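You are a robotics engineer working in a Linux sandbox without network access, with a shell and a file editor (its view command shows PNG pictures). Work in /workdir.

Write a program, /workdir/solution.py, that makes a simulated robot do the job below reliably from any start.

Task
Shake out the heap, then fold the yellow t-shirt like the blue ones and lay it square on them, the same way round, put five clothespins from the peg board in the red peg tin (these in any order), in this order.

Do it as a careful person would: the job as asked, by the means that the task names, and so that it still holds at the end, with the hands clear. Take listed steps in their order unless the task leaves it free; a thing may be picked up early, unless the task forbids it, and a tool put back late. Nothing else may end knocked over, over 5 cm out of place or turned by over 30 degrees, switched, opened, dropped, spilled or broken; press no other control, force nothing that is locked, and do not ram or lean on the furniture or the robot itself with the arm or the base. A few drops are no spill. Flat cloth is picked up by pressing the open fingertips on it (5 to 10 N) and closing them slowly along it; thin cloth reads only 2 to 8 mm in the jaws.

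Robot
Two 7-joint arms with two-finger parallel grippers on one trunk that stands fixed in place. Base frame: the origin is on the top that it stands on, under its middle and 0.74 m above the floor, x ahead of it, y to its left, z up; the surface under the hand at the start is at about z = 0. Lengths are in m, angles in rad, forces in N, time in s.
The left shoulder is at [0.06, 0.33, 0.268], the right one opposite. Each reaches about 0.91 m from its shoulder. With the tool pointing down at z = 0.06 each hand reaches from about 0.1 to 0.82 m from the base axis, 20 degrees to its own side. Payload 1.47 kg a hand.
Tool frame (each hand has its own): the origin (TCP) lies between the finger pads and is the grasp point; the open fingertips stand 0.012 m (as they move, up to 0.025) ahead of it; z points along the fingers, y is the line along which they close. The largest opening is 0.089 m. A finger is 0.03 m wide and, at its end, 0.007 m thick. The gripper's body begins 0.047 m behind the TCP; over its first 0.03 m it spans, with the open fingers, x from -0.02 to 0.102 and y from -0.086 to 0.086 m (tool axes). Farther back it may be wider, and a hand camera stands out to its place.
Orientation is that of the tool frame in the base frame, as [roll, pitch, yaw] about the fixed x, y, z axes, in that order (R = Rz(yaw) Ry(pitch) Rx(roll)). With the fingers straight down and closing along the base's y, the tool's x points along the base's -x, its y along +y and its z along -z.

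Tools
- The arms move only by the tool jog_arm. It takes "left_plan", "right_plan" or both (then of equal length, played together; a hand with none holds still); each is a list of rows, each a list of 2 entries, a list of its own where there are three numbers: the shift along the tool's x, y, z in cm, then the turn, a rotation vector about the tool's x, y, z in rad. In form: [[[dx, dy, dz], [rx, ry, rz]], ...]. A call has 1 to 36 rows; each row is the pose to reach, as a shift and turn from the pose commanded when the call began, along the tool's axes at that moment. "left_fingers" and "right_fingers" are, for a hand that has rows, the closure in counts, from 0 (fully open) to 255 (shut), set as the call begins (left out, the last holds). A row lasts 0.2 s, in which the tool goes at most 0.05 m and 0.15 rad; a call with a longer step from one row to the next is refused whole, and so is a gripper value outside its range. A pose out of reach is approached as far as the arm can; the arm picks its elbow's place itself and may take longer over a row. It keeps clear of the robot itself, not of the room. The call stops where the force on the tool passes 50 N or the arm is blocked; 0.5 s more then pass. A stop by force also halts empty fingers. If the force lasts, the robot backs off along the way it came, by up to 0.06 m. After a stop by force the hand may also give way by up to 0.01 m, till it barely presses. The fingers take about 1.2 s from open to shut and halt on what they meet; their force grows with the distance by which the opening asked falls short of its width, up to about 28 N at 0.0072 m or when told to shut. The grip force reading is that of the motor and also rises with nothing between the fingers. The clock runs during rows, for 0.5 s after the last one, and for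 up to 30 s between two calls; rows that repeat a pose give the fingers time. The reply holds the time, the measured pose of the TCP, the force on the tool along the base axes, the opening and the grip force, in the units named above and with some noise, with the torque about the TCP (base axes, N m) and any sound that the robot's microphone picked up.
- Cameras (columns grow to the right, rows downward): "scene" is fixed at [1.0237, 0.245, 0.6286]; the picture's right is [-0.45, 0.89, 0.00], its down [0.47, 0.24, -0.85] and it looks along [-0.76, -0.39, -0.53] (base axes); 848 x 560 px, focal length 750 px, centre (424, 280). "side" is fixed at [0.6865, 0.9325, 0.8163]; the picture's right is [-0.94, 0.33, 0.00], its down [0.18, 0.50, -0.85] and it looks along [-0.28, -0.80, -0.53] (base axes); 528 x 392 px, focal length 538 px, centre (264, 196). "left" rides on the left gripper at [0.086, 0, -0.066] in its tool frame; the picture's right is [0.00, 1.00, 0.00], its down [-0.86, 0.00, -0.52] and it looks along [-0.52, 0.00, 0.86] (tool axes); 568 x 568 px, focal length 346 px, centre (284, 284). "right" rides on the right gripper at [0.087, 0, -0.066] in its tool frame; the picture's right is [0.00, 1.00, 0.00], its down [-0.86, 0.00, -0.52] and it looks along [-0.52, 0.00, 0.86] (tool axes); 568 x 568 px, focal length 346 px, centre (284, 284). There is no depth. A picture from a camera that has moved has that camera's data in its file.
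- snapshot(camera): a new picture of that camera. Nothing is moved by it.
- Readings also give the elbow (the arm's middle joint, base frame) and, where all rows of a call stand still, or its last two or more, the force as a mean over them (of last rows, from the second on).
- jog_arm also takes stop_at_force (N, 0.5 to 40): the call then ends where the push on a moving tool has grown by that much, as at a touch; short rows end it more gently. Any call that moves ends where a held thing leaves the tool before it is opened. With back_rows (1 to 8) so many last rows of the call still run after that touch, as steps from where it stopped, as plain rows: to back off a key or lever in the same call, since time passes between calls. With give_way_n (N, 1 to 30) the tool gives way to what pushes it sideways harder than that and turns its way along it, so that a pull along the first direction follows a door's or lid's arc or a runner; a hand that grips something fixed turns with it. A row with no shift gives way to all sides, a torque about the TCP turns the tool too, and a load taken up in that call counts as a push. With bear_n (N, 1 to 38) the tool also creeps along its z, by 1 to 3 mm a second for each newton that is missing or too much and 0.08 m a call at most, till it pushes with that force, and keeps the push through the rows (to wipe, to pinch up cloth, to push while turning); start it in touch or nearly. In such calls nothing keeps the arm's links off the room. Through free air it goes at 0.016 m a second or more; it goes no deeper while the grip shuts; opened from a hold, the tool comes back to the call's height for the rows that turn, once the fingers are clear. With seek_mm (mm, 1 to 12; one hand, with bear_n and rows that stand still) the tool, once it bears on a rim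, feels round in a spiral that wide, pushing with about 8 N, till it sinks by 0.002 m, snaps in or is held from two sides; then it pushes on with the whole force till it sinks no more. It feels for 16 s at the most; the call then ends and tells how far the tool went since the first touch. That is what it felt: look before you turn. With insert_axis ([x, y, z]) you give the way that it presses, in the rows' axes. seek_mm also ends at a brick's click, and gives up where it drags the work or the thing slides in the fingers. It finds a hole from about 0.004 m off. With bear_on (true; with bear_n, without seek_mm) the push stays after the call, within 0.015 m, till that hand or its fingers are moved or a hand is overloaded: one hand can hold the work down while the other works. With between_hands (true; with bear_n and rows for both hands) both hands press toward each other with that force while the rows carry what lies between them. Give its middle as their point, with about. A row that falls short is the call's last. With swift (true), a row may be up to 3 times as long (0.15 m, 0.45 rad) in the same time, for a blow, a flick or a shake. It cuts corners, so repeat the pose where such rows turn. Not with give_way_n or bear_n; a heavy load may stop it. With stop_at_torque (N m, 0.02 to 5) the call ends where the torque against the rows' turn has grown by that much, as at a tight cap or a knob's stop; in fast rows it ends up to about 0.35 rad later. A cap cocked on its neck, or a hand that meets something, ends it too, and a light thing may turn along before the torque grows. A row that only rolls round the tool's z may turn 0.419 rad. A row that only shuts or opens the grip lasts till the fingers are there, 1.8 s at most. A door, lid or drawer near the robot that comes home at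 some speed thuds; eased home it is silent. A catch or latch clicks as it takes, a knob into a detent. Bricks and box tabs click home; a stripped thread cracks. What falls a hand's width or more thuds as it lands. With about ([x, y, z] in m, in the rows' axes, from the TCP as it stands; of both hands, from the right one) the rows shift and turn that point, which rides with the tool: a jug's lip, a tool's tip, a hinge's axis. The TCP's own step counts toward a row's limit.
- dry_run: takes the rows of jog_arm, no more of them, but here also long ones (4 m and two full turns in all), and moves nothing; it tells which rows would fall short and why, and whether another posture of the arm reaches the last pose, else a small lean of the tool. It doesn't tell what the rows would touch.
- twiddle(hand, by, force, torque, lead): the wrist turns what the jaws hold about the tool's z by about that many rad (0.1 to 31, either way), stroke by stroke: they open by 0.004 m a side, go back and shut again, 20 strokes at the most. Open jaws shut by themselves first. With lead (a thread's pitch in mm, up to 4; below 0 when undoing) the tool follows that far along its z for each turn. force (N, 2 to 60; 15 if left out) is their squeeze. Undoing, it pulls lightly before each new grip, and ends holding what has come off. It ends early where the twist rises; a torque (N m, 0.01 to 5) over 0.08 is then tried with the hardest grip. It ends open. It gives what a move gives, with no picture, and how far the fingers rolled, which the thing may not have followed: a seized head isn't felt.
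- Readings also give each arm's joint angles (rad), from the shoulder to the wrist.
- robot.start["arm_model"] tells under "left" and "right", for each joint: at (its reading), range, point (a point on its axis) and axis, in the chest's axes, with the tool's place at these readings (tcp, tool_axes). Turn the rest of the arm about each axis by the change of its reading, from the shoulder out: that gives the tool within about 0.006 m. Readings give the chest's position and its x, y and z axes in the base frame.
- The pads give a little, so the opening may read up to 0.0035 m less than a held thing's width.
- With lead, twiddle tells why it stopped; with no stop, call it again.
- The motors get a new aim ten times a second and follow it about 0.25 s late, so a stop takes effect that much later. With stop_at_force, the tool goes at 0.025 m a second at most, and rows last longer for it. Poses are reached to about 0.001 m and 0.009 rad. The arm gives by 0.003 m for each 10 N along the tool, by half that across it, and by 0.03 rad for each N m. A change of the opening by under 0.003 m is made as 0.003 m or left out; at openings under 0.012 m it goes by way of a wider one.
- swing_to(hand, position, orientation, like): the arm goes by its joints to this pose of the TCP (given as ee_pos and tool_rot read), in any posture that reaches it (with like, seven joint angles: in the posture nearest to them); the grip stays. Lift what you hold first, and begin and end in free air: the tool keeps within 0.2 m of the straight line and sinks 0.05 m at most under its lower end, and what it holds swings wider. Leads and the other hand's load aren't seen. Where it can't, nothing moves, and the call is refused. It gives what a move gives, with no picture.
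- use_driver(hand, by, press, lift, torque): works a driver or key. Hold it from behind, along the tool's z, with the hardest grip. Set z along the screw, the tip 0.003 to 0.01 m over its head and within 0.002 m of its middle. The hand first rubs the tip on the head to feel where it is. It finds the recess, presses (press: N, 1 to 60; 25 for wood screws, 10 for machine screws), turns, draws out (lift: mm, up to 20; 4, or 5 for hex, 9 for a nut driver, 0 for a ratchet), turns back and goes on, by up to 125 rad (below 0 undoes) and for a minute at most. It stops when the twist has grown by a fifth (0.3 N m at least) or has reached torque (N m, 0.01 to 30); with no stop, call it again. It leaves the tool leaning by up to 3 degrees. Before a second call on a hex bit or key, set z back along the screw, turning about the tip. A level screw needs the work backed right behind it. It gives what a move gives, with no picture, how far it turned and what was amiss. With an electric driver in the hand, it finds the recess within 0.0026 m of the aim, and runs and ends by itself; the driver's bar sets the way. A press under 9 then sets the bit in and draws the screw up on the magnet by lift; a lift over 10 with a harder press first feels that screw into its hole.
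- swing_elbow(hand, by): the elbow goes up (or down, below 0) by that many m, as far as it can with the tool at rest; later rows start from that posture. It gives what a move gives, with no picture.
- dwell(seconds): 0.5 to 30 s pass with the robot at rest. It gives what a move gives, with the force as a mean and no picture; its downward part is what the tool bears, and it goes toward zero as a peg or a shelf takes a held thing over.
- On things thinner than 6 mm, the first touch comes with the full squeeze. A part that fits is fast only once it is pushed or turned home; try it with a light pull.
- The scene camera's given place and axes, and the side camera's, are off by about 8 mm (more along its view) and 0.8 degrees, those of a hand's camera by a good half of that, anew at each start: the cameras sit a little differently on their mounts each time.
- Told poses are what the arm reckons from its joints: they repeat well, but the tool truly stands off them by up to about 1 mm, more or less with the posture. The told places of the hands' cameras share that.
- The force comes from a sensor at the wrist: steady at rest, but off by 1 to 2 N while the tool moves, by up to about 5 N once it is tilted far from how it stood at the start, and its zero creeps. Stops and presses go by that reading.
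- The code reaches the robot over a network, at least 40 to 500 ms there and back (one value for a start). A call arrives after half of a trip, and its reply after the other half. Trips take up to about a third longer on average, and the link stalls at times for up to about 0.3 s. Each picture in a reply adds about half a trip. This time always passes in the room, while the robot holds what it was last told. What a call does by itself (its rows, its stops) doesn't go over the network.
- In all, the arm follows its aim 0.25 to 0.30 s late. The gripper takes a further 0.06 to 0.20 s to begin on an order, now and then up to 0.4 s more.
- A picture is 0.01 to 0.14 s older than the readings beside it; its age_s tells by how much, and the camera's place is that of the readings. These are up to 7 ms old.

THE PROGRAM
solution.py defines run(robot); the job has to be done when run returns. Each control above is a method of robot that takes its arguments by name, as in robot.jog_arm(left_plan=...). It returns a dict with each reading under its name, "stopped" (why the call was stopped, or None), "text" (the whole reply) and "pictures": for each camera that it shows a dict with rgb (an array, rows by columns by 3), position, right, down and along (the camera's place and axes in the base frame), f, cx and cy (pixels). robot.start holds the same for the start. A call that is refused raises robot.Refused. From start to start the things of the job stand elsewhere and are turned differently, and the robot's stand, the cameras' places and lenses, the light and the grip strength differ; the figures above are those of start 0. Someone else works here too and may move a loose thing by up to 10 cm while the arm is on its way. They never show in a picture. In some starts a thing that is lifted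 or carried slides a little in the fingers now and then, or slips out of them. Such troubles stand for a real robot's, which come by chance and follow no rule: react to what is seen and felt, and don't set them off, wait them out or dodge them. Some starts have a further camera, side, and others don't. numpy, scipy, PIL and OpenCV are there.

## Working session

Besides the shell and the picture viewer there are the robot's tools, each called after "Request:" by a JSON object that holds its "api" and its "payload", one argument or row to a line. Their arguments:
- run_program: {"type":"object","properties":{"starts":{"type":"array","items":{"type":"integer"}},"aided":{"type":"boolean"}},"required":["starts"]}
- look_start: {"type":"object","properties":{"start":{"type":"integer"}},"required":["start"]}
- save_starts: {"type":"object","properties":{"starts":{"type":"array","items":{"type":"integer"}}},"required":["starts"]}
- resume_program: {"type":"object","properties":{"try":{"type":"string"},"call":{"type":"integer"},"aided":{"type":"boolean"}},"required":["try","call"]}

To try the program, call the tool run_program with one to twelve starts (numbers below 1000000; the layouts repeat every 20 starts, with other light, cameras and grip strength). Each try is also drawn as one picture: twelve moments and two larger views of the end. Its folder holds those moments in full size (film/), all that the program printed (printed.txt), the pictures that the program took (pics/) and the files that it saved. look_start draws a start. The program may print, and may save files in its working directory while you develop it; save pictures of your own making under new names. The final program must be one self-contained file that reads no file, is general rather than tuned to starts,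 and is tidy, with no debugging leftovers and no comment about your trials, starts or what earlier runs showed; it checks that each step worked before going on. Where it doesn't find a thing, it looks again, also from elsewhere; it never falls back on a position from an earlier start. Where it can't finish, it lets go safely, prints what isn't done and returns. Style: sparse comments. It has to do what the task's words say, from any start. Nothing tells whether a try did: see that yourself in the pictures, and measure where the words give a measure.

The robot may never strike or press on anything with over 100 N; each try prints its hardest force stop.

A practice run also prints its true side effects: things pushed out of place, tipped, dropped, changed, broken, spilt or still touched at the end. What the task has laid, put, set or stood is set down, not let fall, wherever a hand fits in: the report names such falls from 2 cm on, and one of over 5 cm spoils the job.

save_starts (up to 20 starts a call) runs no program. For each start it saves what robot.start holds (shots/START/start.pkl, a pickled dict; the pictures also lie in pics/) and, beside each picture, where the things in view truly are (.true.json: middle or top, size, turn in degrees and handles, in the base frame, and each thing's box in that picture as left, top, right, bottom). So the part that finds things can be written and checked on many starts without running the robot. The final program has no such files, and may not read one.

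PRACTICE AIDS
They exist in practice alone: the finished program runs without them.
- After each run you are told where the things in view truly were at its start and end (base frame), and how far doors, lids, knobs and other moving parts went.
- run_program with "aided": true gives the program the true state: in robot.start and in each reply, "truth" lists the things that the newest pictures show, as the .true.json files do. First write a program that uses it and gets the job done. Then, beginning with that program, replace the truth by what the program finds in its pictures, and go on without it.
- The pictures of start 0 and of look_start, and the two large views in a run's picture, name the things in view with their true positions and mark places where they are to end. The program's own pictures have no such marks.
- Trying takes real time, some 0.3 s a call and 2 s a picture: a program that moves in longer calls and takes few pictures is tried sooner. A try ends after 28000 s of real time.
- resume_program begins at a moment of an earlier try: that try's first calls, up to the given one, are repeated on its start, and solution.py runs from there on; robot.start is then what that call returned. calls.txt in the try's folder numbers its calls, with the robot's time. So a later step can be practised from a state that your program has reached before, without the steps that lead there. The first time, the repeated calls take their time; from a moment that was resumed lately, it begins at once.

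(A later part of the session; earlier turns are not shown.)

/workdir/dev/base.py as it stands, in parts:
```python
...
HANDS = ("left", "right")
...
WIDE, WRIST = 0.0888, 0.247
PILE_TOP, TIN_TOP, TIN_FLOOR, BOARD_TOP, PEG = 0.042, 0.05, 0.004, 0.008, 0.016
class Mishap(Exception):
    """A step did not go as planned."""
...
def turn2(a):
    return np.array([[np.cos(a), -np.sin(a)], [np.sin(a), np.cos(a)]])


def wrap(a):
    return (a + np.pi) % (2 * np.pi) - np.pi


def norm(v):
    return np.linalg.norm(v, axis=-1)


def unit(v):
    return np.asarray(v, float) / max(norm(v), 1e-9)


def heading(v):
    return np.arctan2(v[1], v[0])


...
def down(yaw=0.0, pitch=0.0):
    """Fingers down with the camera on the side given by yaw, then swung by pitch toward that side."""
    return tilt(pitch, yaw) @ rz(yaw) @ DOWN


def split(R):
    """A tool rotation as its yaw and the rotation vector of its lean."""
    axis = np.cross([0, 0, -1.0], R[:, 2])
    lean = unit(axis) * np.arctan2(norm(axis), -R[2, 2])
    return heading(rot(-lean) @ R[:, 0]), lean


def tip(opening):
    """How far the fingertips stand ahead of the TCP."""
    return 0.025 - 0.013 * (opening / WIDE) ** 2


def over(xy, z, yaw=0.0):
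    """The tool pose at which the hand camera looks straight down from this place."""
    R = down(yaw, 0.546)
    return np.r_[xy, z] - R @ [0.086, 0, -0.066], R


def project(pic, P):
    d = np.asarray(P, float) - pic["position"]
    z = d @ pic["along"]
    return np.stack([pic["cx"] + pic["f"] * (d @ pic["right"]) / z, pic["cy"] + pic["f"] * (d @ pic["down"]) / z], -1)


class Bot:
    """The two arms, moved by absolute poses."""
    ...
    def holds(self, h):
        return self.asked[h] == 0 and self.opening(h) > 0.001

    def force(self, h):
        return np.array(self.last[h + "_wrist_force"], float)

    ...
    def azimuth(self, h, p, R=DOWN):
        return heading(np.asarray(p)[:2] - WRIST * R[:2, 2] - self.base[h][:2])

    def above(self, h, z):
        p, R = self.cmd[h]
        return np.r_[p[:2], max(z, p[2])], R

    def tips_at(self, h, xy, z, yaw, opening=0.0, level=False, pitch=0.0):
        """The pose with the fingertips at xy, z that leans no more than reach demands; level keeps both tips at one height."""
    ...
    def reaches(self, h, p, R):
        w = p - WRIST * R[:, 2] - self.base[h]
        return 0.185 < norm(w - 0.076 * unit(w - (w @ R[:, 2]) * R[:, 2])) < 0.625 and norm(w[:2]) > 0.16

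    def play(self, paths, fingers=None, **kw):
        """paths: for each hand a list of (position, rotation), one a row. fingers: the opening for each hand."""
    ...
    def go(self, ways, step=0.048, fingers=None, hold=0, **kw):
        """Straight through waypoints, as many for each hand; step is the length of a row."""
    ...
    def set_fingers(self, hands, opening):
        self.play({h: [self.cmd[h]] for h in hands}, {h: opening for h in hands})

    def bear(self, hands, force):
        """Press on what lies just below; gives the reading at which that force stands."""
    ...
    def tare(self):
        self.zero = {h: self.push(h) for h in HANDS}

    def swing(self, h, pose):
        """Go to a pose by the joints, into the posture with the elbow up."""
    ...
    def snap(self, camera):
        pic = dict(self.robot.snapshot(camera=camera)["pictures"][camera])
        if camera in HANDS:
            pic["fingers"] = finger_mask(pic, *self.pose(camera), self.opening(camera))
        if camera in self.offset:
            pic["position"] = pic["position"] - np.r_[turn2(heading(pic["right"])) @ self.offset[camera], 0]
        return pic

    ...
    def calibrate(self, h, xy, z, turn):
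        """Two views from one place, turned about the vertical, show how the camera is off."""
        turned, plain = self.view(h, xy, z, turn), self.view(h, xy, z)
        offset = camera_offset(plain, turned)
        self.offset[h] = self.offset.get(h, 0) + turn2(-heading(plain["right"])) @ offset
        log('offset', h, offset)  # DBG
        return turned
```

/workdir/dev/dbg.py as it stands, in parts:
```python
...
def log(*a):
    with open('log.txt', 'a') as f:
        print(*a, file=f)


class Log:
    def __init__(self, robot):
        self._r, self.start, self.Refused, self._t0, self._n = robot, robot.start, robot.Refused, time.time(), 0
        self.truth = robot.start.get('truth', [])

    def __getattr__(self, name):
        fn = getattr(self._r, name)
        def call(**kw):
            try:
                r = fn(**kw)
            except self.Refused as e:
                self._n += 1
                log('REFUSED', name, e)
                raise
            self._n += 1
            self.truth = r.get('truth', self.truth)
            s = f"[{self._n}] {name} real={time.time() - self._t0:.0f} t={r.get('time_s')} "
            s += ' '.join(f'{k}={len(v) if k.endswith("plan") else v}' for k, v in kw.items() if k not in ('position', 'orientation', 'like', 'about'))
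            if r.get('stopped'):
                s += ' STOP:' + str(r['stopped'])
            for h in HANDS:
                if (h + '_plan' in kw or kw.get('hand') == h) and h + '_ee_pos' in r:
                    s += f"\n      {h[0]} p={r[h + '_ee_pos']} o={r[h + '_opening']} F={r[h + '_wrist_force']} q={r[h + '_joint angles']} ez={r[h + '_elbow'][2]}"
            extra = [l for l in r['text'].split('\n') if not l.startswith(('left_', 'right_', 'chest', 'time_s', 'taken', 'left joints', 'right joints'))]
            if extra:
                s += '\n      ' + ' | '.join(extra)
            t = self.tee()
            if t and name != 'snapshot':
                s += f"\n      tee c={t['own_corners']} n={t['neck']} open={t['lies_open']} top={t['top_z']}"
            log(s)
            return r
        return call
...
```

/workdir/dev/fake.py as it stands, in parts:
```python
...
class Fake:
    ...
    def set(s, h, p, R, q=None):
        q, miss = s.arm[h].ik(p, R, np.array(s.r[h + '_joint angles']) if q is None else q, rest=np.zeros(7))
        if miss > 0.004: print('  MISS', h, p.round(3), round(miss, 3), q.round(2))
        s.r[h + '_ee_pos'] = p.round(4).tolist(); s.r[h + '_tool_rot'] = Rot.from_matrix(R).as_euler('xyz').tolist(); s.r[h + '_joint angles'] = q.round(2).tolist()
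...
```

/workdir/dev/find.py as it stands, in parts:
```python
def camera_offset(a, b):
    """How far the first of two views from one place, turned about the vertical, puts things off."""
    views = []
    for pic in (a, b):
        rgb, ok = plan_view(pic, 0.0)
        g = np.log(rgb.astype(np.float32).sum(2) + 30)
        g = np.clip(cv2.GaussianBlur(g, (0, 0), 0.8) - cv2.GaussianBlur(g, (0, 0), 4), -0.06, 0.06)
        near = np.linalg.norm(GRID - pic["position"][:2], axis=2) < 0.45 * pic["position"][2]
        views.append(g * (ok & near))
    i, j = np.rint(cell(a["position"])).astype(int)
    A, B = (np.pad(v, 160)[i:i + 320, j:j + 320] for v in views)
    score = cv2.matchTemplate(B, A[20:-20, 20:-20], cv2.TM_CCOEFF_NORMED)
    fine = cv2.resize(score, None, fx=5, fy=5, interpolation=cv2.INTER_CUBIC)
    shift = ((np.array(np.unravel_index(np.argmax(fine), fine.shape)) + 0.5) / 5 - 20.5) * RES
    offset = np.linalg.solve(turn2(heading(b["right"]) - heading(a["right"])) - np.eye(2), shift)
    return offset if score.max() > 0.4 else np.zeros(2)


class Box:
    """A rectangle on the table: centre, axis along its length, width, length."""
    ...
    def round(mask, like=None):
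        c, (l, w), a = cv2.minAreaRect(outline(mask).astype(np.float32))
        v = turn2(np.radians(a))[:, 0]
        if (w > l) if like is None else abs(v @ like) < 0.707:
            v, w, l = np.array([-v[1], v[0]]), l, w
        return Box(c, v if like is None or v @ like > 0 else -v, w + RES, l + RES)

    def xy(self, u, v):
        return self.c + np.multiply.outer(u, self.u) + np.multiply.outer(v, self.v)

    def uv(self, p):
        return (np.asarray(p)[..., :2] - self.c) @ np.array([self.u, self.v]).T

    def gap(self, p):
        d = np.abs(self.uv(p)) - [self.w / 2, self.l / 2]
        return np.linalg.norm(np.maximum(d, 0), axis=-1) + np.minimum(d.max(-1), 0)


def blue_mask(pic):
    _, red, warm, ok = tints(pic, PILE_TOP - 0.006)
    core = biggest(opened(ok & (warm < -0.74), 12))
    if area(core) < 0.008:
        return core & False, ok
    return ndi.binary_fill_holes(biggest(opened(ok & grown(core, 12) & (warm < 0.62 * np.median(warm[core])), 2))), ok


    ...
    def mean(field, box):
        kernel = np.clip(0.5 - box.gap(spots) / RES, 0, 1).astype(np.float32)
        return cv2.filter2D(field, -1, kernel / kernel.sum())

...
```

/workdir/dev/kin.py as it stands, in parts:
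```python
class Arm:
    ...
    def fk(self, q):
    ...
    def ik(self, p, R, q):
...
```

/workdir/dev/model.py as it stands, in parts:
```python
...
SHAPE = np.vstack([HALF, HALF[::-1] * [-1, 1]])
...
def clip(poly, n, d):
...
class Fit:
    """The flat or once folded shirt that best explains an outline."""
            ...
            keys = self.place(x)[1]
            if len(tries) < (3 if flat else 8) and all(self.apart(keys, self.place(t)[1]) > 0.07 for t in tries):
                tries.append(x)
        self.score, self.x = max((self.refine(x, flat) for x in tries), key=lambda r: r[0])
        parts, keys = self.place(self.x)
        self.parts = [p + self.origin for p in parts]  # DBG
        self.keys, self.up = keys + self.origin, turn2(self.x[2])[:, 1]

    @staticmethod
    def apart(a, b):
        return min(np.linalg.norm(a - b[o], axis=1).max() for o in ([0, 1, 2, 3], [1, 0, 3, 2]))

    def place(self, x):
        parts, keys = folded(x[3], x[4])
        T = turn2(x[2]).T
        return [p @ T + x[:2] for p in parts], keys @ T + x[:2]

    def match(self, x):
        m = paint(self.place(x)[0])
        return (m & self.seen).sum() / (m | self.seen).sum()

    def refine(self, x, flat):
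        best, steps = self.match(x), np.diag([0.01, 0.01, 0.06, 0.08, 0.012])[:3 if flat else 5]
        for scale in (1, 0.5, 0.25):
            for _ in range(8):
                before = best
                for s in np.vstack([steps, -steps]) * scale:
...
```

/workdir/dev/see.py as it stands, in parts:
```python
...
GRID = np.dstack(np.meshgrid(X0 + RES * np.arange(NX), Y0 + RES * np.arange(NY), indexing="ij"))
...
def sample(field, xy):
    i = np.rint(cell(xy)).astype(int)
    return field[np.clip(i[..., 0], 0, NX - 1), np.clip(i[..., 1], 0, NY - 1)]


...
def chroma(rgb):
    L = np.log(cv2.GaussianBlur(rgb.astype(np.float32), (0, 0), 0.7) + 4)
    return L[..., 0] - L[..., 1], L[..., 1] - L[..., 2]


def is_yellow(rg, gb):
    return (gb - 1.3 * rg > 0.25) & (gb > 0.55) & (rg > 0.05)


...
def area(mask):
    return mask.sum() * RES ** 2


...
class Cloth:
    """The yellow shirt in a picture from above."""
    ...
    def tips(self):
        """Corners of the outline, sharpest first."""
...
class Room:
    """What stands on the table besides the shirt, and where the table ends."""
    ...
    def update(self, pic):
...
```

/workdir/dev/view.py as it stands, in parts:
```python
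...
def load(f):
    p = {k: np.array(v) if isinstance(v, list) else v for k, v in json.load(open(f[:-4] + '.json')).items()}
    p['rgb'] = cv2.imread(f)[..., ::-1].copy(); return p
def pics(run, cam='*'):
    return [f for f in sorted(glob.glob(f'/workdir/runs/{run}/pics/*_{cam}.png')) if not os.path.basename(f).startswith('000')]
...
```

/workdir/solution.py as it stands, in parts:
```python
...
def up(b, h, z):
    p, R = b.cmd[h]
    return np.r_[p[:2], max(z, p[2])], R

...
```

```bash
cd /workdir/dev; cat > job.py <<'E'


LOOK, HANG, HANG_Z = np.array([0.35, 0.18]), np.array([0.45, 0.17]), 0.54
PARK = (np.array([0.28, -0.3, 0.3]), down(0.2))
SIDE = {"left": -1, "right": 1}


class Hands:
    """Looking at the shirt, pinching it and letting it go."""

    def __init__(self, bot):
        self.bot = bot
        self.room = Room([bot.base[h][:2] for h in HANDS] + [np.zeros(2)])

    def survey(self):
        b = self.bot
        b.go({"left": [([0.4, 0.16, 0.4], down())], "right": [([0.4, -0.25, 0.35], down(0.3))]}, step=0.09)
        b.swing("right", PARK)
        b.swing("left", over(LOOK, 0.6))
        self.room.update(b.calibrate("left", LOOK + [0.05, 0], 0.58, -np.pi / 2))

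    def picture(self, xy=LOOK, z=0.6):
        b = self.bot
        b.go({"left": [b.above("left", 0.13), over(xy, z)], "right": [b.above("right", 0.13), PARK]}, step=0.12, fingers={h: WIDE for h in HANDS}, hold=1)
        pic = b.snap("left")
        self.room.update(pic)
        return pic

    def look(self, xy=LOOK, z=0.004):
        places, best = [xy, [0.45, 0.42], [0.45, -0.02]], None
        for _ in range(3):
            cloth = Cloth(self.picture(places.pop(0)), z)
            if cloth.found and (cloth.whole or best is not None):
                return cloth if best is None or cloth.area > best.area else best
            if cloth.found:
                best = cloth
                places.insert(0, np.clip(cloth.centre - [0.06, 0], [0.3, -0.02], [0.5, 0.5]))
        if best is None:
            raise Mishap("the yellow shirt is not in view")
        return best

    def crowding(self, pose, opening):
        """How deep the hand, in this pose, would stand in other things or in the table."""
        p, R = pose
        rings = ((tip(opening), 0.008), (0.0, 0.017), (-0.024, 0.026))
        fingers = [[x, s * (opening / 2 + out), z] for z, out in rings for x in (-0.017, 0.017) for s in (1, -1)]
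        body = [[x, s * y, -0.047] for x, y in ((-0.02, 0.086), (0.02, 0.086), (0.06, 0.04), (0.102, 0.04)) for s in (1, -1)]
        pts = p + np.array(fingers + body) @ R.T
        depth = np.minimum(0.006 - sample(self.room.to_thing, pts), TIN_TOP + 0.005 - pts[:, 2])
        return max(0, depth.max(), 0.015 - pts[len(fingers):, 2].min(), 0.1 - sample(self.room.posts, pts).min(),
                   -sample(self.room.to_edge, pts[:4]).min())

    def grip(self, h, edge, inward, inset=0.038, width=0.045, extra=None, twists=(0, 0.5, -0.5, 1.0, -1.0, np.pi / 2), pitch=0.0):
        """The best way to pinch the cloth at a point of its edge. The inner finger stays put while the other gathers."""
        b, options = self.bot, []
        for twist in twists:
            axis = turn2(twist) @ inward
            for deeper in (0, 0.012, 0.025, 0.04):
                xy = edge + (max(inset - width / 2, 0.018 * abs(np.sin(twist))) + deeper) * inward
                shift = axis * width / 2 * np.cos(twist)
                az = b.azimuth(h, xy)
                for s in (1, -1):
                    yaw = az + wrap(heading(axis) + s * np.pi / 2 - az)
                    pose = b.tips_at(h, xy, 0.003, yaw, width, True, pitch)
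                    g = SimpleNamespace(h=h, xy=xy, shift=shift, at=xy + shift, axis=axis, inward=inward, yaw=yaw, width=width, pitch=pitch, twist=twist)
                    g.cost = (0.25 * abs(twist) + 15 * deeper + 0.7 * norm(split(pose[1])[1]) + 0.05 * abs(yaw - az) + 4 * max(0, abs(yaw - az) - 2.3)
                              + 300 * self.crowding(pose, width) + 5 * (not b.reaches(h, *pose)) + (extra(g) if extra else 0))
                    options.append(g)
        return min(options, key=lambda g: g.cost)

    def pinch(self, *grips, z=0.01):
        b, hands = self.bot, [g.h for g in grips]
        log('pinch', [(g.h, g.xy, round(g.yaw, 2), round(g.twist, 2), round(g.cost, 2)) for g in grips])  # DBG
        if max(g.cost for g in grips) > 3:
            raise Mishap("no room to pinch the shirt there")
        spot = lambda g, height: b.tips_at(g.h, g.xy, height, g.yaw, g.width, True, g.pitch)
        b.go({g.h: [b.above(g.h, 0.12), spot(g, 0.11), spot(g, z + 0.05)] for g in grips}, step=0.1, fingers={g.h: g.width for g in grips}, hold=1)
        b.tare()
        b.go({g.h: [spot(g, z)] for g in grips}, step=0.03)
        level = b.bear(hands, 7)
        b.play({g.h: [(b.cmd[g.h][0] + np.r_[g.shift, 0] * t, b.cmd[g.h][1]) for t in (0.4, 0.8, 1, 1)] for g in grips}, {h: 0 for h in hands}, bear_n=level)
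        if not all(b.holds(h) for h in hands):
            raise Mishap("the pinch caught no cloth")

    def release(self, sweeps, opening=0.026, length=0.036):
        """Open a little and brush the gathered cloth out; sweeps gives each hand's direction."""
        b, ways = self.bot, {}
        b.set_fingers(sweeps, opening)
        for h, d in sweeps.items():
            p, R = b.cmd[h]
            ends = [p + np.r_[d, 0] * length * t - [0, 0, 0.002] for t in (1, 0.6, 0.3)]
            end = next((q for q in ends if self.crowding((q, R), opening) == 0), p)
            ways[h] = [(end, R), (end + [0, 0, 0.04], R)]
        b.go(ways, step=0.025)

    def let_go(self):
        """After a mishap: lower what is still held, open, and rise."""
        b = self.bot
        for _ in range(3):
            try:
                high = [h for h in HANDS if b.holds(h) and b.cmd[h][0][2] > 0.15]
                if len(high) == 1:
                    h, other = high[0], HANDS[high[0] == "left"]
                    clear = PARK if other == "right" else over([0.42, 0.5], 0.5)
                    b.go({other: [b.above(other, 0.13), clear]}, step=0.09, fingers={other: 0.04})
                    b.go({h: [b.tips_at(h, [0.52, 0.17], b.cmd[h][0][2], 0.0), b.tips_at(h, [0.27, 0.14], 0.07, 0.0)]})
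                elif high:
                    b.go({h: [(np.r_[b.cmd[h][0][:2], 0.12], b.cmd[h][1])] for h in high})
                shut = [h for h in HANDS if b.asked[h] < 0.02]
                if shut:
                    b.set_fingers(shut, 0.03)
                b.go({h: [b.above(h, 0.16)] for h in HANDS})
                return
            except Mishap:
                b.asked = {h: 0.01 for h in HANDS}


class Spreader:
    """From a heap to a shirt that lies flat on its chest, its collar away from the robot."""

    def __init__(self, hands):
        self.hands, self.bot, self.room = hands, hands.bot, hands.room
        self.rng = np.random.default_rng(0)

    def run(self):
        last, laid, relaid = None, None, 0
        for _ in range(18):
            try:
                cloth = self.hands.look()
                fit = Fit(cloth, flat=True)
                flat = fit.score > 0.82 and cloth.area > 0.115
                fit = fit if flat else Fit(cloth)
                known = fit.score > 0.83 and cloth.area > 0.066
                hem = (laid and cloth.hem(*laid, r=0.06)) or (known and cloth.hem(*fit.keys[:2]))
                corners = [cloth.corner(k, unit(k - cloth.centre), 0.05) for k in fit.keys[::-1]] if known else [None] * 4
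                ends, face_up = cloth.ends(), area(cloth.motif) > 0.0006
                log('STATE', last, 'flat', flat, 'score', round(fit.score, 2), 'area', round(cloth.area, 3), 'hem', hem, 'corners', corners, 'len', round(norm(ends[0] - ends[1]), 3), 'up', face_up, tee())  # DBG
                before, last, laid = last, None, None
                if flat and hem and not face_up and fit.up[0] > 0.7:
                    frame = shirt_frame(cloth, fit)
                    if self.ready(cloth, frame, relaid):
                        return cloth, frame
                    relaid += 1
                if hem and before != "failed hem":
                    last = "failed hem"
                    laid, last = self.by_hem(cloth, *hem), "hem"
                elif all(c is not None for c in corners[:2]) and norm(corners[0] - corners[1]) > 0.26 and before != "sleeves":
                    last = "sleeves"
                    self.by_ends(cloth, *corners[:2])
                elif before == "tip" and norm(ends[0] - ends[1]) > 0.42:
                    last = "ends"
                    self.by_ends(cloth, *ends)
                else:
                    far = [max(ends, key=lambda p: p[0])] if before == "tip" else []
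                    self.by_tip(cloth, far + [c for c in corners if c is not None] + cloth.tips())
                    last = "tip"
            except Mishap as mishap:
                log('MISHAP', mishap)  # DBG
                self.hands.let_go()
        raise Mishap("the shirt could not be spread out")

    def ready(self, cloth, frame, relaid):
        u, v = frame.uv(cloth.edge).T
        sleeves = min(np.max(k * u[v > 0.2]) for k in (1, -1))
        reach = norm(frame.xy(0.075, 0.37) - self.bot.base["right"][:2])
        log('ready', 'sleeves', round(sleeves, 3), 'length', round(frame.l, 3), 'width', round(frame.w, 3), 'reach', round(reach, 3))  # DBG
        slack = 0.01 * relaid
        return sleeves > 0.185 - slack and frame.l > 0.395 - slack and frame.w > 0.28 - slack and reach < 0.73

    def site(self, shape, span, turns, reach=(), best=0.0, room=0.05):
        """Where to lay a shape, given from the line between the hands, with the most room round it."""
        x, y, a = (m.reshape(-1, 1, 1) for m in np.meshgrid(np.arange(0.16, 0.46, 0.01), np.arange(0.0, 0.36, 0.01), turns))
        o, v, u = np.dstack([x, y]), np.dstack([np.cos(a), np.sin(a)]), np.dstack([np.sin(a), -np.cos(a)])
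        at = lambda pts: o + np.array(pts)[:, :1] * u + np.array(pts)[:, 1:] * v
        rim = np.vstack([shape + (np.roll(shape, 1, 0) - shape) * t for t in (0, 0.25, 0.5, 0.75)])
        grips = at([[s * span / 2, 0] for s in (-1, 1)])
        clear = np.min([sample(self.room.to_thing, at(rim)).min(1), sample(self.room.to_thing, at(rim * [1, 1.08])).min(1) + 0.02,
                        sample(self.room.to_edge, at(rim)).min(1) + 0.03, sample(self.room.to_thing, grips).min(1) - 0.045], 0)
        score = np.minimum(clear, room) - 0.02 * abs(a.ravel() - best) - np.maximum(0.19 - sample(self.room.posts, grips).min(1), 0)
        score -= 0.01 * norm(at([shape.mean(0)])[:, 0] - HANG)
        for h, point in reach:
            r = norm(at([point])[:, 0] - self.bot.base[h][:2])
            score -= 0.25 * np.maximum(0.23 - r, 0) + 0.6 * np.maximum(r - 0.67, 0)
        k = np.argmax(score)
        log('site', o[k, 0], round(a[k, 0, 0], 2), 'clear', round(clear[k], 3), 'score', round(score[k], 3))  # DBG
        return Box(o[k, 0], v[k, 0], 0, 0)

    def shake(self, hands):
        b = self.bot
        b.play({h: [(b.cmd[h][0] - [0, 0, drop], b.cmd[h][1]) for drop in (0.1, 0.1, 0, 0) * 2] for h in hands}, swift=True)

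    def by_tip(self, cloth, tips):
        """Lift by one corner, shake, and lay the shirt out as a rope, whose two ends are true corners."""
        b, h = self.bot, "left"
        grips = [self.hands.grip(h, p, cloth.inward(p)) for p in tips[:6] or [cloth.edge[0]]]
        g = min(enumerate(grips), key=lambda kg: kg[1].cost + 0.2 * kg[0] + self.rng.uniform(0, 0.3) + 3 * (kg[1].xy[1] < -0.08))[1]
        self.hands.pinch(g)
        shape = np.array([[0.03, -0.03], [0.09, 0.25], [0.08, 0.5], [-0.08, 0.5], [-0.09, 0.25], [-0.03, -0.03]])
        site = self.site(shape, 0, np.arange(-0.4, 0.6, 0.1), [(h, (0, 0)), (h, (0, 0.5))], best=0.3, room=0.07)
        yaw = site.yaw + np.pi / 2 * np.sign(g.yaw - b.azimuth(h, g.xy))
        b.go({h: [b.above(h, 0.2), b.tips_at(h, [0.55, 0.2], 0.65, yaw)]}, step=0.08)
        self.shake([h])
        if not b.holds(h):
            raise Mishap("the shirt slipped")
        b.go({h: [b.tips_at(h, site.xy(0, 0.56), 0.53, yaw), b.tips_at(h, site.xy(0, 0.28), 0.28, yaw), b.tips_at(h, site.c, 0.02, yaw)]}, step=0.06)
        self.hands.release({h: -site.v})

    def hang(self, points, inwards):
        """Pinch two points, lift them, draw the cloth between them taut and shake it."""
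        b = self.bot
        order = (0, 1) if (points[0] - points[1]) @ [0.6, 1] > 0 else (1, 0)
        (p, q), inwards = [points[k] for k in order], [inwards[k] for k in order]
        a0, grips = heading(p - q) - np.pi / 2, []
        for h, here, there, inward in zip(HANDS, (p, q), (q, p), inwards):
            def aloft(g, toward=unit(there - here)):
                return g.yaw - a0 + wrap(heading(toward) - heading(g.inward))

            def extra(g, toward=unit(there - here)):
                facing = max(turn2(g.yaw)[:, 0] @ toward, SIDE[g.h] * np.sin(aloft(g)))
                return 2 * max(0, abs(aloft(g) - b.azimuth(g.h, HANG - [0.1, SIDE[g.h] * 0.2])) - 2.2) + 2 * max(0, facing - 0.4) * (norm(p - q) < 0.38)

            grips.append(self.hands.grip(h, here, inward, extra=extra))
            grips[-1].aloft = aloft(grips[-1])
        self.hands.pinch(*grips)
        self.grips, self.span = grips, norm(grips[0].at - grips[1].at) - 0.015
        mid = (grips[0].at + grips[1].at) / 2
        lift = {g.h: [b.tips_at(g.h, g.at, 0.11, g.yaw)] for g in grips}
        rest = self.path([((mid + HANG) / 2, a0 / 2, 0.36), (HANG, 0, HANG_Z)])
        b.go({h: lift[h] + rest[h] for h in HANDS}, step=0.07, hold=2)
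        pull = lambda: (b.force("right")[1] - b.force("left")[1]) / 2
        slack = pull()
        while pull() - slack < 1.5:
            self.span += 0.022
            if self.span > 0.54 or not all(b.holds(h) for h in HANDS):
                raise Mishap("the shirt slipped")
            b.go(self.path([(HANG, 0, HANG_Z)]), hold=2)
        log('stretched', round(self.span, 3), round(pull() - slack, 2), 'slack', round(slack, 2), 'from', round(norm(grips[0].at - grips[1].at), 3))  # DBG
        self.span -= (pull() - slack - 0.8) / 200
        b.go(self.path([(HANG, 0, HANG_Z)]))
        self.shake(HANDS)

    def path(self, stations):
        return {g.h: [self.bot.tips_at(g.h, xy - turn2(a)[:, 1] * SIDE[g.h] * self.span / 2, z, g.aloft + a) for xy, a, z in stations] for g in self.grips}

    def lay(self, site, stations):
        self.bot.go(self.path([(site.xy(0, v), site.yaw, z) for v, z in stations]), step=0.055)
        self.hands.release({h: SIDE[h] * site.u for h in HANDS})

    def by_ends(self, cloth, p, q):
        self.hang((p, q), (cloth.inward(p), cloth.inward(q)))
        w = self.span / 2
        shape = np.array([[w + 0.03, -0.02], [w + 0.03, 0.03], [0.17, 0.1], [0.17, 0.33]])
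        reach = [("left", (-w, 0)), ("right", (w, 0)), ("right", (0.15, 0.3))]
        self.lay(self.site(np.vstack([shape, shape[::-1] * [-1, 1]]), self.span, np.arange(-0.5, 0.21, 0.07), reach), [(0.44, 0.39), (0.22, 0.2), (0, 0.016)])

    def by_hem(self, cloth, p, q):
        """Lay the shirt out from its hem. If its chest would end on top, set the hem down crosswise for the hands to change places."""
        along = unit(q - p)
        inside = np.array([along[1], -along[0]])
        inside *= 0.02 * np.sign(inside @ (cloth.centre - p))
        self.hang((p + inside, q + inside), (along, -along))
        w = self.span / 2
        reach = [("left", (-w, 0)), ("right", (w, 0))]
        if motif_shows(self.bot.snap("scene"), HANG, HANG_Z):
            shape = np.array([[0.19, -0.03], [0.2, 0.25], [-0.2, 0.25], [-0.19, -0.03]])
            site = self.site(shape, self.span, [1.45, 1.57], reach + [("right", (w, 0.1))], best=1.5)
            self.lay(site, [(0.08, 0.44), (0.2, 0.26), (0, 0.016)])
            return site.xy(-0.15, -0.02), site.xy(0.15, -0.02)
        site = self.site(SHAPE - [0, 0.02], self.span, np.arange(-0.45, 0.21, 0.05), reach + [("right", (0.075, 0.35))], best=-0.1)
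        self.lay(site, [(0.47, 0.45), (0.24, 0.23), (0, 0.016)])


class Folder:
    """Folds the flat shirt: both sides in, then the collar half over the hem half."""

    def __init__(self, hands, pile):
        self.hands, self.bot, self.pile = hands, hands.bot, pile

    def run(self, cloth, frame):
        for k in (-1, 1):
            cloth = self.fold_side(cloth, frame, k)
        self.fold_in_half(cloth, frame)

    def fold_side(self, cloth, frame, k):
        half = self.pile.w / 2
        level = frame.uv(self.outermost(cloth, frame, k, True))[1]
        for sleeve in (False, True):
            for _ in range(3):
                edge = self.outermost(cloth, frame, k, sleeve)
                u, v = frame.uv(edge)
                log('side', k, sleeve, round(u, 3), round(v, 3))  # DBG
                if k * u < half + 0.028:
                    break
                land = frame.xy(2 * k * (half + P['Ws']) - u, max(v, level) + P['dv']) if sleeve else frame.xy(2 * k * (half + P['Wh']) - u, v)
                try:
                    self.fold_over(edge, land, -k * frame.u, 0.022 if sleeve else 0.016)
                except Mishap as mishap:
                    log('MISHAP', mishap)  # DBG
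                    self.hands.let_go()
                cloth = self.hands.look()
            else:
                raise Mishap("a side of the shirt would not fold")
        return cloth

    @staticmethod
    def outermost(cloth, frame, k, sleeve):
        u, v = frame.uv(cloth.edge).T
        return cloth.edge[np.argmax(np.where(v > 0.2, k * u + P['sv'] * v, -1) if sleeve else np.where(abs(v - P['hv']) < 0.004, k * u, -1))]

    def fold_over(self, edge, land, inward, low):
        b, h = self.bot, "left"
        g = self.hands.grip(h, edge, inward, inset=0.028, width=0.042)
        self.hands.pinch(g)
        p = g.at
        q = land + (p - edge) - 2 * ((p - edge) @ inward) * inward
        rise = 0.45 * norm(q - p)
        b.go({h: [b.tips_at(h, p + (q - p) * t, z, g.yaw, level=True) for t, z in ((0.05, 0.02), (0.4, max(rise, 0.025)), (0.6, max(rise + 0.005, 0.025)), (1, low))]}, step=0.035)
        self.hands.release({h: inward * (abs(g.twist) < 0.6)})

    def fold_in_half(self, cloth, frame):
        b, grips, lands = self.bot, [], {}
        u, v = frame.uv(cloth.edge).T
        hem = np.median(v[(abs(u) < 0.06) & (v < 0.1)])
        line = (v.max() + hem - P['over']) / 2
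        log('strip', [(round(u[abs(v - t) < 0.004].min(), 3), round(u[abs(v - t) < 0.004].max(), 3)) for t in np.arange(0.03, 0.37, 0.04)], 'hem', round(hem, 3), 'top', round(v.max(), 3), tee())  # DBG
        for h, k in SIDE.items():
            across = np.median(u[(k * u > 0.04) & (v > 0.28) & (v < 0.37)]) - k * 0.02
            across = k * max(k * across, 0.072)
            top = v[abs(u - across) < 0.004].max()
            outward = lambda g: 9 * (turn2(g.yaw)[:, 0] @ frame.u * k < 0) - 5 * (not b.reaches(h, *b.tips_at(h, g.xy, 0.003, g.yaw, g.width, True, g.pitch)))
            grips.append(self.hands.grip(h, frame.xy(across, top), -frame.v, inset=P['hin'], width=0.045, extra=outward, twists=(0,), pitch=-0.15))
            su, sv = frame.uv(grips[-1].at)
            lands[h] = frame.xy(su, 2 * line - sv)
        apart = lambda g, xy, z: b.tips_at(g.h, xy + SIDE[g.h] * 0.1 * frame.u, z, g.yaw)
        b.go({g.h: [apart(g, g.xy - 0.05 * frame.v, 0.18)] for g in grips}, step=0.1)
        self.hands.pinch(*grips, z=0.018)
        rise = 0.45 * norm(grips[0].at - lands["left"])
        arc = ((0.03, 0.025), (0.42, rise), (0.55, rise), (1, 0.026))
        b.go({g.h: [b.tips_at(g.h, g.at + (lands[g.h] - g.at) * t, z, g.yaw, pitch=g.pitch) for t, z in arc] for g in grips}, step=0.033)
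        self.hands.release({h: -frame.v for h in HANDS}, opening=0.03)
        b.go({g.h: [b.above(g.h, 0.13), apart(g, lands[g.h] + 0.1 * frame.v, 0.22)] for g in grips}, step=0.09)


class Stacker:
    """Slides the folded shirt to a corner of the pile and draws it up onto the pile by its own leading corner."""
    LAG = 0.165

    def __init__(self, hands):
        self.hands, self.bot, self.room = hands, hands.bot, hands.room

    def find_pile(self, guess=None):
        xy = np.array([0.5, 0.45]) if guess is None else guess.c
        for other in ([0.4, 0.3], [0.5, 0.1], [0.35, 0.55], [0.5, 0.45]):
            pic = self.hands.picture(xy, 0.56)
            pile, mask = find_pile(pic), blue_mask(pic)[0]
            if pile and norm(pile.c - xy) < 0.06:
                log('pile', pile.c, round(np.degrees(pile.yaw), 1), round(pile.w, 3), round(pile.l, 3))  # DBG
                return pile
            xy = GRID[mask].mean(0) if mask.any() else other
        raise Mishap("the blue pile was not found")

    def packet(self, xy, like, z=0.018):
        cloth = self.hands.look([max(xy[0], 0.35), xy[1]], z)
        box = Box.snug(cloth.pts, like)
        outer = Box.round(cloth.mask, like)  # DBG
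        log('packet', box.c, round(np.degrees(box.yaw), 1), 'size', round(box.w, 3), round(box.l, 3), 'outer', round(outer.w, 3), round(outer.l, 3), 'fill', round(cloth.area / box.w / box.l, 3), 'out', round(box.gap(cloth.edge).max(), 3), 'motif', round(area(cloth.motif), 4), tee())  # DBG
        return cloth, box

    def berth(self, pile, packet):
        """Where the packet should lie before it is drawn up."""
        u = (pile.w + packet.w) / 2 + 0.03
        for v in np.arange(-u * packet.l / packet.w, -0.1, 0.005):
            box = Box(pile.xy(u, v), pile.v, packet.w, packet.l)
            if box.gap(self.bot.base["left"]) > 0.08 and norm(box.xy(0, 0.025) - self.bot.base["left"][:2]) > 0.21:
                break
        return box

    def slide(self, packet, goal):
        b, h = self.bot, "left"
        spot = lambda box, z: b.tips_at(h, box.xy(0, 0.025), z, box.yaw, WIDE, True)
        b.go({h: [spot(packet, 0.1), spot(packet, 0.07)]}, step=0.1, fingers={h: WIDE}, hold=1)
        b.tare()
        b.go({h: [spot(packet, 0.025)]}, step=0.03)
        level = b.bear([h], 5)
        b.go({h: [spot(goal, 0.025 + b.cmd[h][0][2] - spot(packet, 0.025)[0][2])]}, step=0.018, bear_n=level)
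        b.go({h: [b.above(h, 0.09)]})

    def steer(self, start, end, angle, goal):
        """The waypoint by which a towed packet, trailing at this angle now, arrives trailing at the goal angle."""
        def miss(via, a=angle):
            for leg in (via - start, end - via):
                a = heading(leg) + 2 * np.arctan(np.tan(wrap(a - heading(leg)) / 2) * np.exp(-norm(leg) / self.LAG))
            return abs(wrap(a - goal))
        return min((end + turn2(goal) @ [-0.2, e] for e in np.arange(-0.05, 0.05, 0.001)), key=miss)

    def tow(self, cloth, packet, pile):
        b, h = self.bot, "left"
        corner = cloth.edge[np.argmax(cloth.edge @ (packet.v - packet.u))]
        inward = unit(packet.c - corner)
        g = self.hands.grip(h, corner, inward, inset=0.045, width=0.06, twists=(0,))
        self.hands.pinch(g, z=0.02)
        turn = wrap(pile.yaw - packet.yaw)
        ahead = turn2(turn) @ -inward
        end = pile.xy(*packet.uv(g.at)) + P['long'] * ahead
        via = self.steer(g.at, end, heading(-inward), heading(ahead))
        log('tow', g.at, via, end, 'turn', round(turn, 3))  # DBG
        stations = ((g.at + 0.012 * unit(via - g.at), 0.035, 0), (g.at + 0.04 * unit(via - g.at), 0.066, 0.1), (via, 0.072, 0.5), (end - 0.04 * ahead, 0.068, 0.9), (end, 0.056, 1))
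        b.go({h: [b.tips_at(h, xy, z, g.yaw + turn * t, level=True) for xy, z, t in stations]}, step=0.025)
        b.set_fingers([h], 0.04)
        b.go({h: [b.tips_at(h, end + s * ahead, z, g.yaw + turn, 0.04, True) for s, z in ((0.04, 0.062), (0.05, 0.12))]}, step=0.03)

    def run(self, frame, pile):
        cloth, packet = self.packet(frame.xy(0, 0.1), frame.v)
        for _ in range(3):
            goal = self.berth(pile, packet)
            if norm(goal.c - packet.c) < 0.012 and abs(wrap(goal.yaw - packet.yaw)) < 0.08:
                break
            self.slide(packet, goal)
            cloth, packet = self.packet(goal.c, goal.v)
        self.tow(cloth, packet, pile)
        cloth, packet = self.packet(pile.c, pile.v, PILE_TOP + 0.015)
        u, v = pile.uv(cloth.edge).T  # DBG
        log('RESULT off', pile.uv(packet.c), 'turn', round(np.degrees(wrap(packet.yaw - pile.yaw)), 1), 'edges', np.array([-u.min() - pile.w / 2, u.max() - pile.w / 2, -v.min() - pile.l / 2, v.max() - pile.l / 2]))  # DBG
E
cat > main.py <<'E'


P = dict(Ws=-0.004, Wh=0.006, dv=0.01, sv=0.1, hv=0.04, over=0.045, hin=0.028, long=0.0)


def run(robot):
    robot = Log(robot)  # DBG
    bot = Bot(robot)
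    hands = Hands(bot)
    stacker = Stacker(hands)
    try:
        hands.survey()
        pile = stacker.find_pile()
        cloth, frame = Spreader(hands).run()
        log('FOLD')  # DBG
        Folder(hands, pile).run(cloth, frame)
        stacker.run(frame, pile)
    except Mishap as mishap:
        print(mishap)
        hands.let_go()
E
cat >> find.py <<'E'


def shirt_frame(cloth, fit):
    """The flat shirt's own axes, from the middle of its hem toward its collar."""
    frame = Box(fit.keys[:2].mean(0), fit.up, 0, 0)
    for _ in range(3):
        u, v = frame.uv(cloth.edge).T
        sides = [np.median(u[(v > 0.04) & (v < 0.2) & (k * u > 0.06)]) for k in (1, -1)]
        neck = np.mean([cloth.edge[np.argmax(np.where((k * u > 0.02) & (k * u < 0.08), v, -1))] for k in (1, -1)], 0)
        waist = frame.xy(np.mean(sides), 0.12)
        hem = waist + unit(neck - waist) * (np.median(v[(abs(u) < 0.12) & (v < 0.1)]) - 0.12)
        frame = Box(hem, neck - waist, sides[0] - sides[1], norm(neck - hem))
    return frame


def motif_shows(pic, xy, z):
    """Whether this camera sees the motif on a shirt that hangs from its hem."""
    across, drop = np.meshgrid(np.arange(-0.07, 0.07, 0.003), np.arange(0.17, 0.34, 0.003))
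    u, v = project(pic, np.dstack([xy[0] + 0 * drop, xy[1] + across, z - drop])).astype(np.float32).transpose(2, 0, 1)
    rg, gb = chroma(cv2.remap(pic["rgb"], u, v, cv2.INTER_LINEAR))
    log('motif', round((rg > np.median(rg) + 0.4).mean(), 3), 'yellow', round(is_yellow(rg, gb).mean(), 2))  # DBG
    return (rg > np.median(rg) + 0.4).mean() > 0.04
E
python3 - <<'E'
s=open('find.py').read()
s=s.replace('''    def xy(self, u, v):''','''    @staticmethod
    def snug(pts, like):
        """The smallest rectangle round an area, leaving out small tabs."""
        boxes = []
        for a in np.radians(np.arange(-25, 25.1, 0.5)):
            box = Box([0, 0], turn2(a) @ like, 0, 0)
            low, high = np.percentile(box.uv(pts), [2, 98], axis=0)
            boxes.append(Box(box.xy(*(low + high) / 2), box.v, *(high - low) / 0.94))
        return min(boxes, key=lambda box: box.w * box.l)

    def xy(self, u, v):''')
s=s.replace("np.linalg.norm(GRID - pic[\"position\"][:2], axis=2)","norm(GRID - pic[\"position\"][:2])").replace("np.linalg.norm(np.maximum(d, 0), axis=-1)","norm(np.maximum(d, 0))")
open('find.py','w').write(s)
s=open('dbg.py').read()
s=s.replace("        self.truth = robot.start.get('truth', [])\n","        self.truth = robot.start.get('truth', [])\n        Log.me = self\n")
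s+='''

def tee():
    t = Log.me.tee()
    return '' if t is None else f"\\n   TRUE c={t['centre']} own={t['own_corners']} neck={t['neck']} top={t['top_z']} corners={t['corners']}"
'''
s=s.replace("""            t = self.tee()
            if t and name != 'snapshot':
                s += f"\\n      tee c={t['own_corners']} n={t['neck']} open={t['lies_open']} top={t['top_z']}"
""","")
s=s.replace("print(*a, file=f)","print(*[str(v).replace('np.float64', '').replace('np.float32', '').replace('array', '') for v in a], file=f)")
open('dbg.py','w').write(s)
E
cat > mk.sh <<'E'
#!/bin/bash
cd /workdir/dev; cat base.py kin.py see.py model.py find.py dbg.py job.py "$@" > ../solution.py; python3 -m py_compile ../solution.py; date
E
./mk.sh main.py
cat > t3.py <<'E'
exec(open('/workdir/dev/fake.py').read().replace("rest=np.zeros(7))",")").replace("q, miss = s.arm[h].ik(p, R, np.array(s.r[h + '_joint angles']) if q is None else q, )","q = s.arm[h].ik(p, R, np.array(s.r[h + '_joint angles']) if q is None else q); p1, R1 = s.arm[h].fk(q)[:2]; miss = norm(p1 - p) + 0.3 * Rot.from_matrix(R1.T @ R).magnitude()"))
exec(open('/workdir/dev/layouts.py').read())
import sys
if os.path.exists('log.txt'): os.remove('log.txt')
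S=pics(survey(19),'left'); A=pics('006_start19','left'); B=[f for f in pics('010_start19','left')]; C=pics('011_start19','left')
class F2(Fake):
    def jog_arm(s,**kw):
        r=Fake.jog_arm(s,**kw); s.n=getattr(s,'n',0)+1
        for h in HANDS: r[h+'_wrist_force']=[0,(1 if h=='right' else -1)*(s.n%5),8 if 'bear_n' in kw else 0]
        return r
    def snapshot(s,camera):
        if camera=='scene': return {'text':'','pictures':{camera:load(pics('006_start19','scene')[-1 if s.n>60 else -1])}}
        return Fake.snapshot(s,camera)
f=F2([S[1],S[0],S[2],S[2]]+A+[A[-1]]*0+B[1:]+[C[1],C[1],C[-1]],[])
pile=find_pile
Spreader.ready=lambda *a: True
_C=Cloth.__init__
def ci(s,*a):
    _C(s,*a); s.motif&=False; s.whole=True
Cloth.__init__=ci
t=time.time(); run(f); print(time.time()-t, f.t)
E
python3 t3.py; grep -v "^\[\|^      " ../tmp/log.txt | cut -c1-260
```

```text
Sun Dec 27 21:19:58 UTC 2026
the blue pile was not found
0.8295245170593262 14.2
offset left [-0.002  0.005]
```

```bash
cd /workdir/dev; python3 - <<'E'
s=open('t3.py').read()
s=s.replace("pile=find_pile\n","""_fm=finger_mask
def finger_mask(p,*a):
    A_ = np.array([[0,1,0],[-0.855,0,-0.519],[-0.519,0,0.855]]); R = np.array([p['right'],p['down'],p['along']]).T @ A_
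    return _fm(p,p['position'] - R @ [0.086,0,-0.066], R,0.089)
""")
open('t3.py','w').write(s)
E
python3 t3.py; grep -v "^\[\|^      " ../tmp/log.txt | cut -c1-260
```

```text
no room to pinch the shirt there
3.7440872192382812 185.3
offset left [-0.002  0.005]
pile [0.584 0.517] -18.4 0.183 0.22
STATE None flat False score 0.42 area 0.029 hem False corners [None, None, None, None] len 0.248 up False 
pinch [('left', ([0.637, 0.189]), (-1.65), 0, (0.07))]
site [0.22 0.1 ] 0.3 clear 0.088 score 0.07
STATE tip flat False score 0.76 area 0.062 hem False corners [None, None, None, None] len 0.472 up False 
pinch [('left', ([0.597, 0.161]), (-1.79), 0, (0.07)), ('right', ([0.163, 0.076]), (1.2), -0.5, (0.13))]
stretched 0.434 2.0 slack 1.0 from 0.405
site [0.25 0.24] -0.08 clear 0.051 score 0.047
STATE ends flat False score 0.95 area 0.104 hem (([0.51 , 0.326]), ([0.474, 0.012])) corners [([ 0.188, -0.054]), ([0.24 , 0.424]), ([0.474, 0.012]), ([0.51 , 0.326])] len 0.498 up False 
pinch [('left', ([0.488, 0.313]), (-0.11), 0, (0.0)), ('right', ([0.456, 0.03 ]), (-0.11), 0, (0.04))]
MISHAP the shirt slipped
STATE failed hem flat True score 0.9 area 0.131 hem (([0.216, 0.008]), ([0.188, 0.334])) corners [([0.482, 0.42 ]), None, ([0.188, 0.334]), ([0.212, 0.012])] len 0.49 up False 
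FOLD
side -1 False -0.153 0.036
pinch [('left', ([0.228, 0.323]), (0.0), 0, (0.25))]
side -1 False -0.079 0.04
side -1 True -0.233 0.258
pinch [('left', ([0.45 , 0.403]), (0.0), 0, (0.01))]
side -1 True -0.095 0.336
side 1 False 0.167 0.044
pinch [('left', ([0.236, 0.017]), (0.0), 0, (0.05))]
side 1 False 0.083 0.044
side 1 True 0.187 0.246
pinch [('left', ([ 0.438, -0.003]), (0.0), 0, (0.04))]
side 1 True 0.091 0.33
strip [((-0.083), (0.081)), ((-0.093), (0.085)), ((-0.101), (0.091)), ((-0.103), (0.093)), ((-0.099), (0.093)), ((-0.099), (0.095)), ((-0.099), (0.093)), ((-0.095), (0.091)), ((-0.091), (0.087))] hem -0.03 top 0.41 
pinch [('left', ([0.572, 0.252]), (1.57), 0, (0.19)), ('right', ([0.583, 0.105]), (-1.57), 0, (0.22))]
packet [0.253 0.184] -1.5 size 0.201 0.208 outer 0.204 0.214 fill 0.92 out 0.003 motif 0.0 
packet [0.284 0.398] -18.4 size 0.204 0.215 outer 0.213 0.22 fill 0.921 out 0.003 motif 0.0 
packet [0.284 0.398] -18.4 size 0.204 0.215 outer 0.213 0.22 fill 0.921 out 0.003 motif 0.0 
packet [0.569 0.493] -16.9 size 0.226 0.245 outer 0.234 0.256 fill 0.89 out 0.008 motif 0.0 
pinch [('left', ([0.699, 0.557]), (-1.11), 0, (14.58))]
```

```bash
cd /workdir/dev; python3 - <<'E'
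s=open('job.py').read()
s=s.replace("last, laid, relaid = None, None, 0\n","last, laid, relaid, hems = None, None, 0, 0\n")
s=s.replace("""                if hem and before != "failed hem":
                    last = "failed hem"
                    laid, last = self.by_hem(cloth, *hem), "hem"
""","""                hems = hems + 1 if hem and hems < 5 else 0
                if hems:
                    laid = self.by_hem(cloth, *hem)
""")
open('job.py','w').write(s)
E
./mk.sh main.py
```

```text
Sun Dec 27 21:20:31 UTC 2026
```

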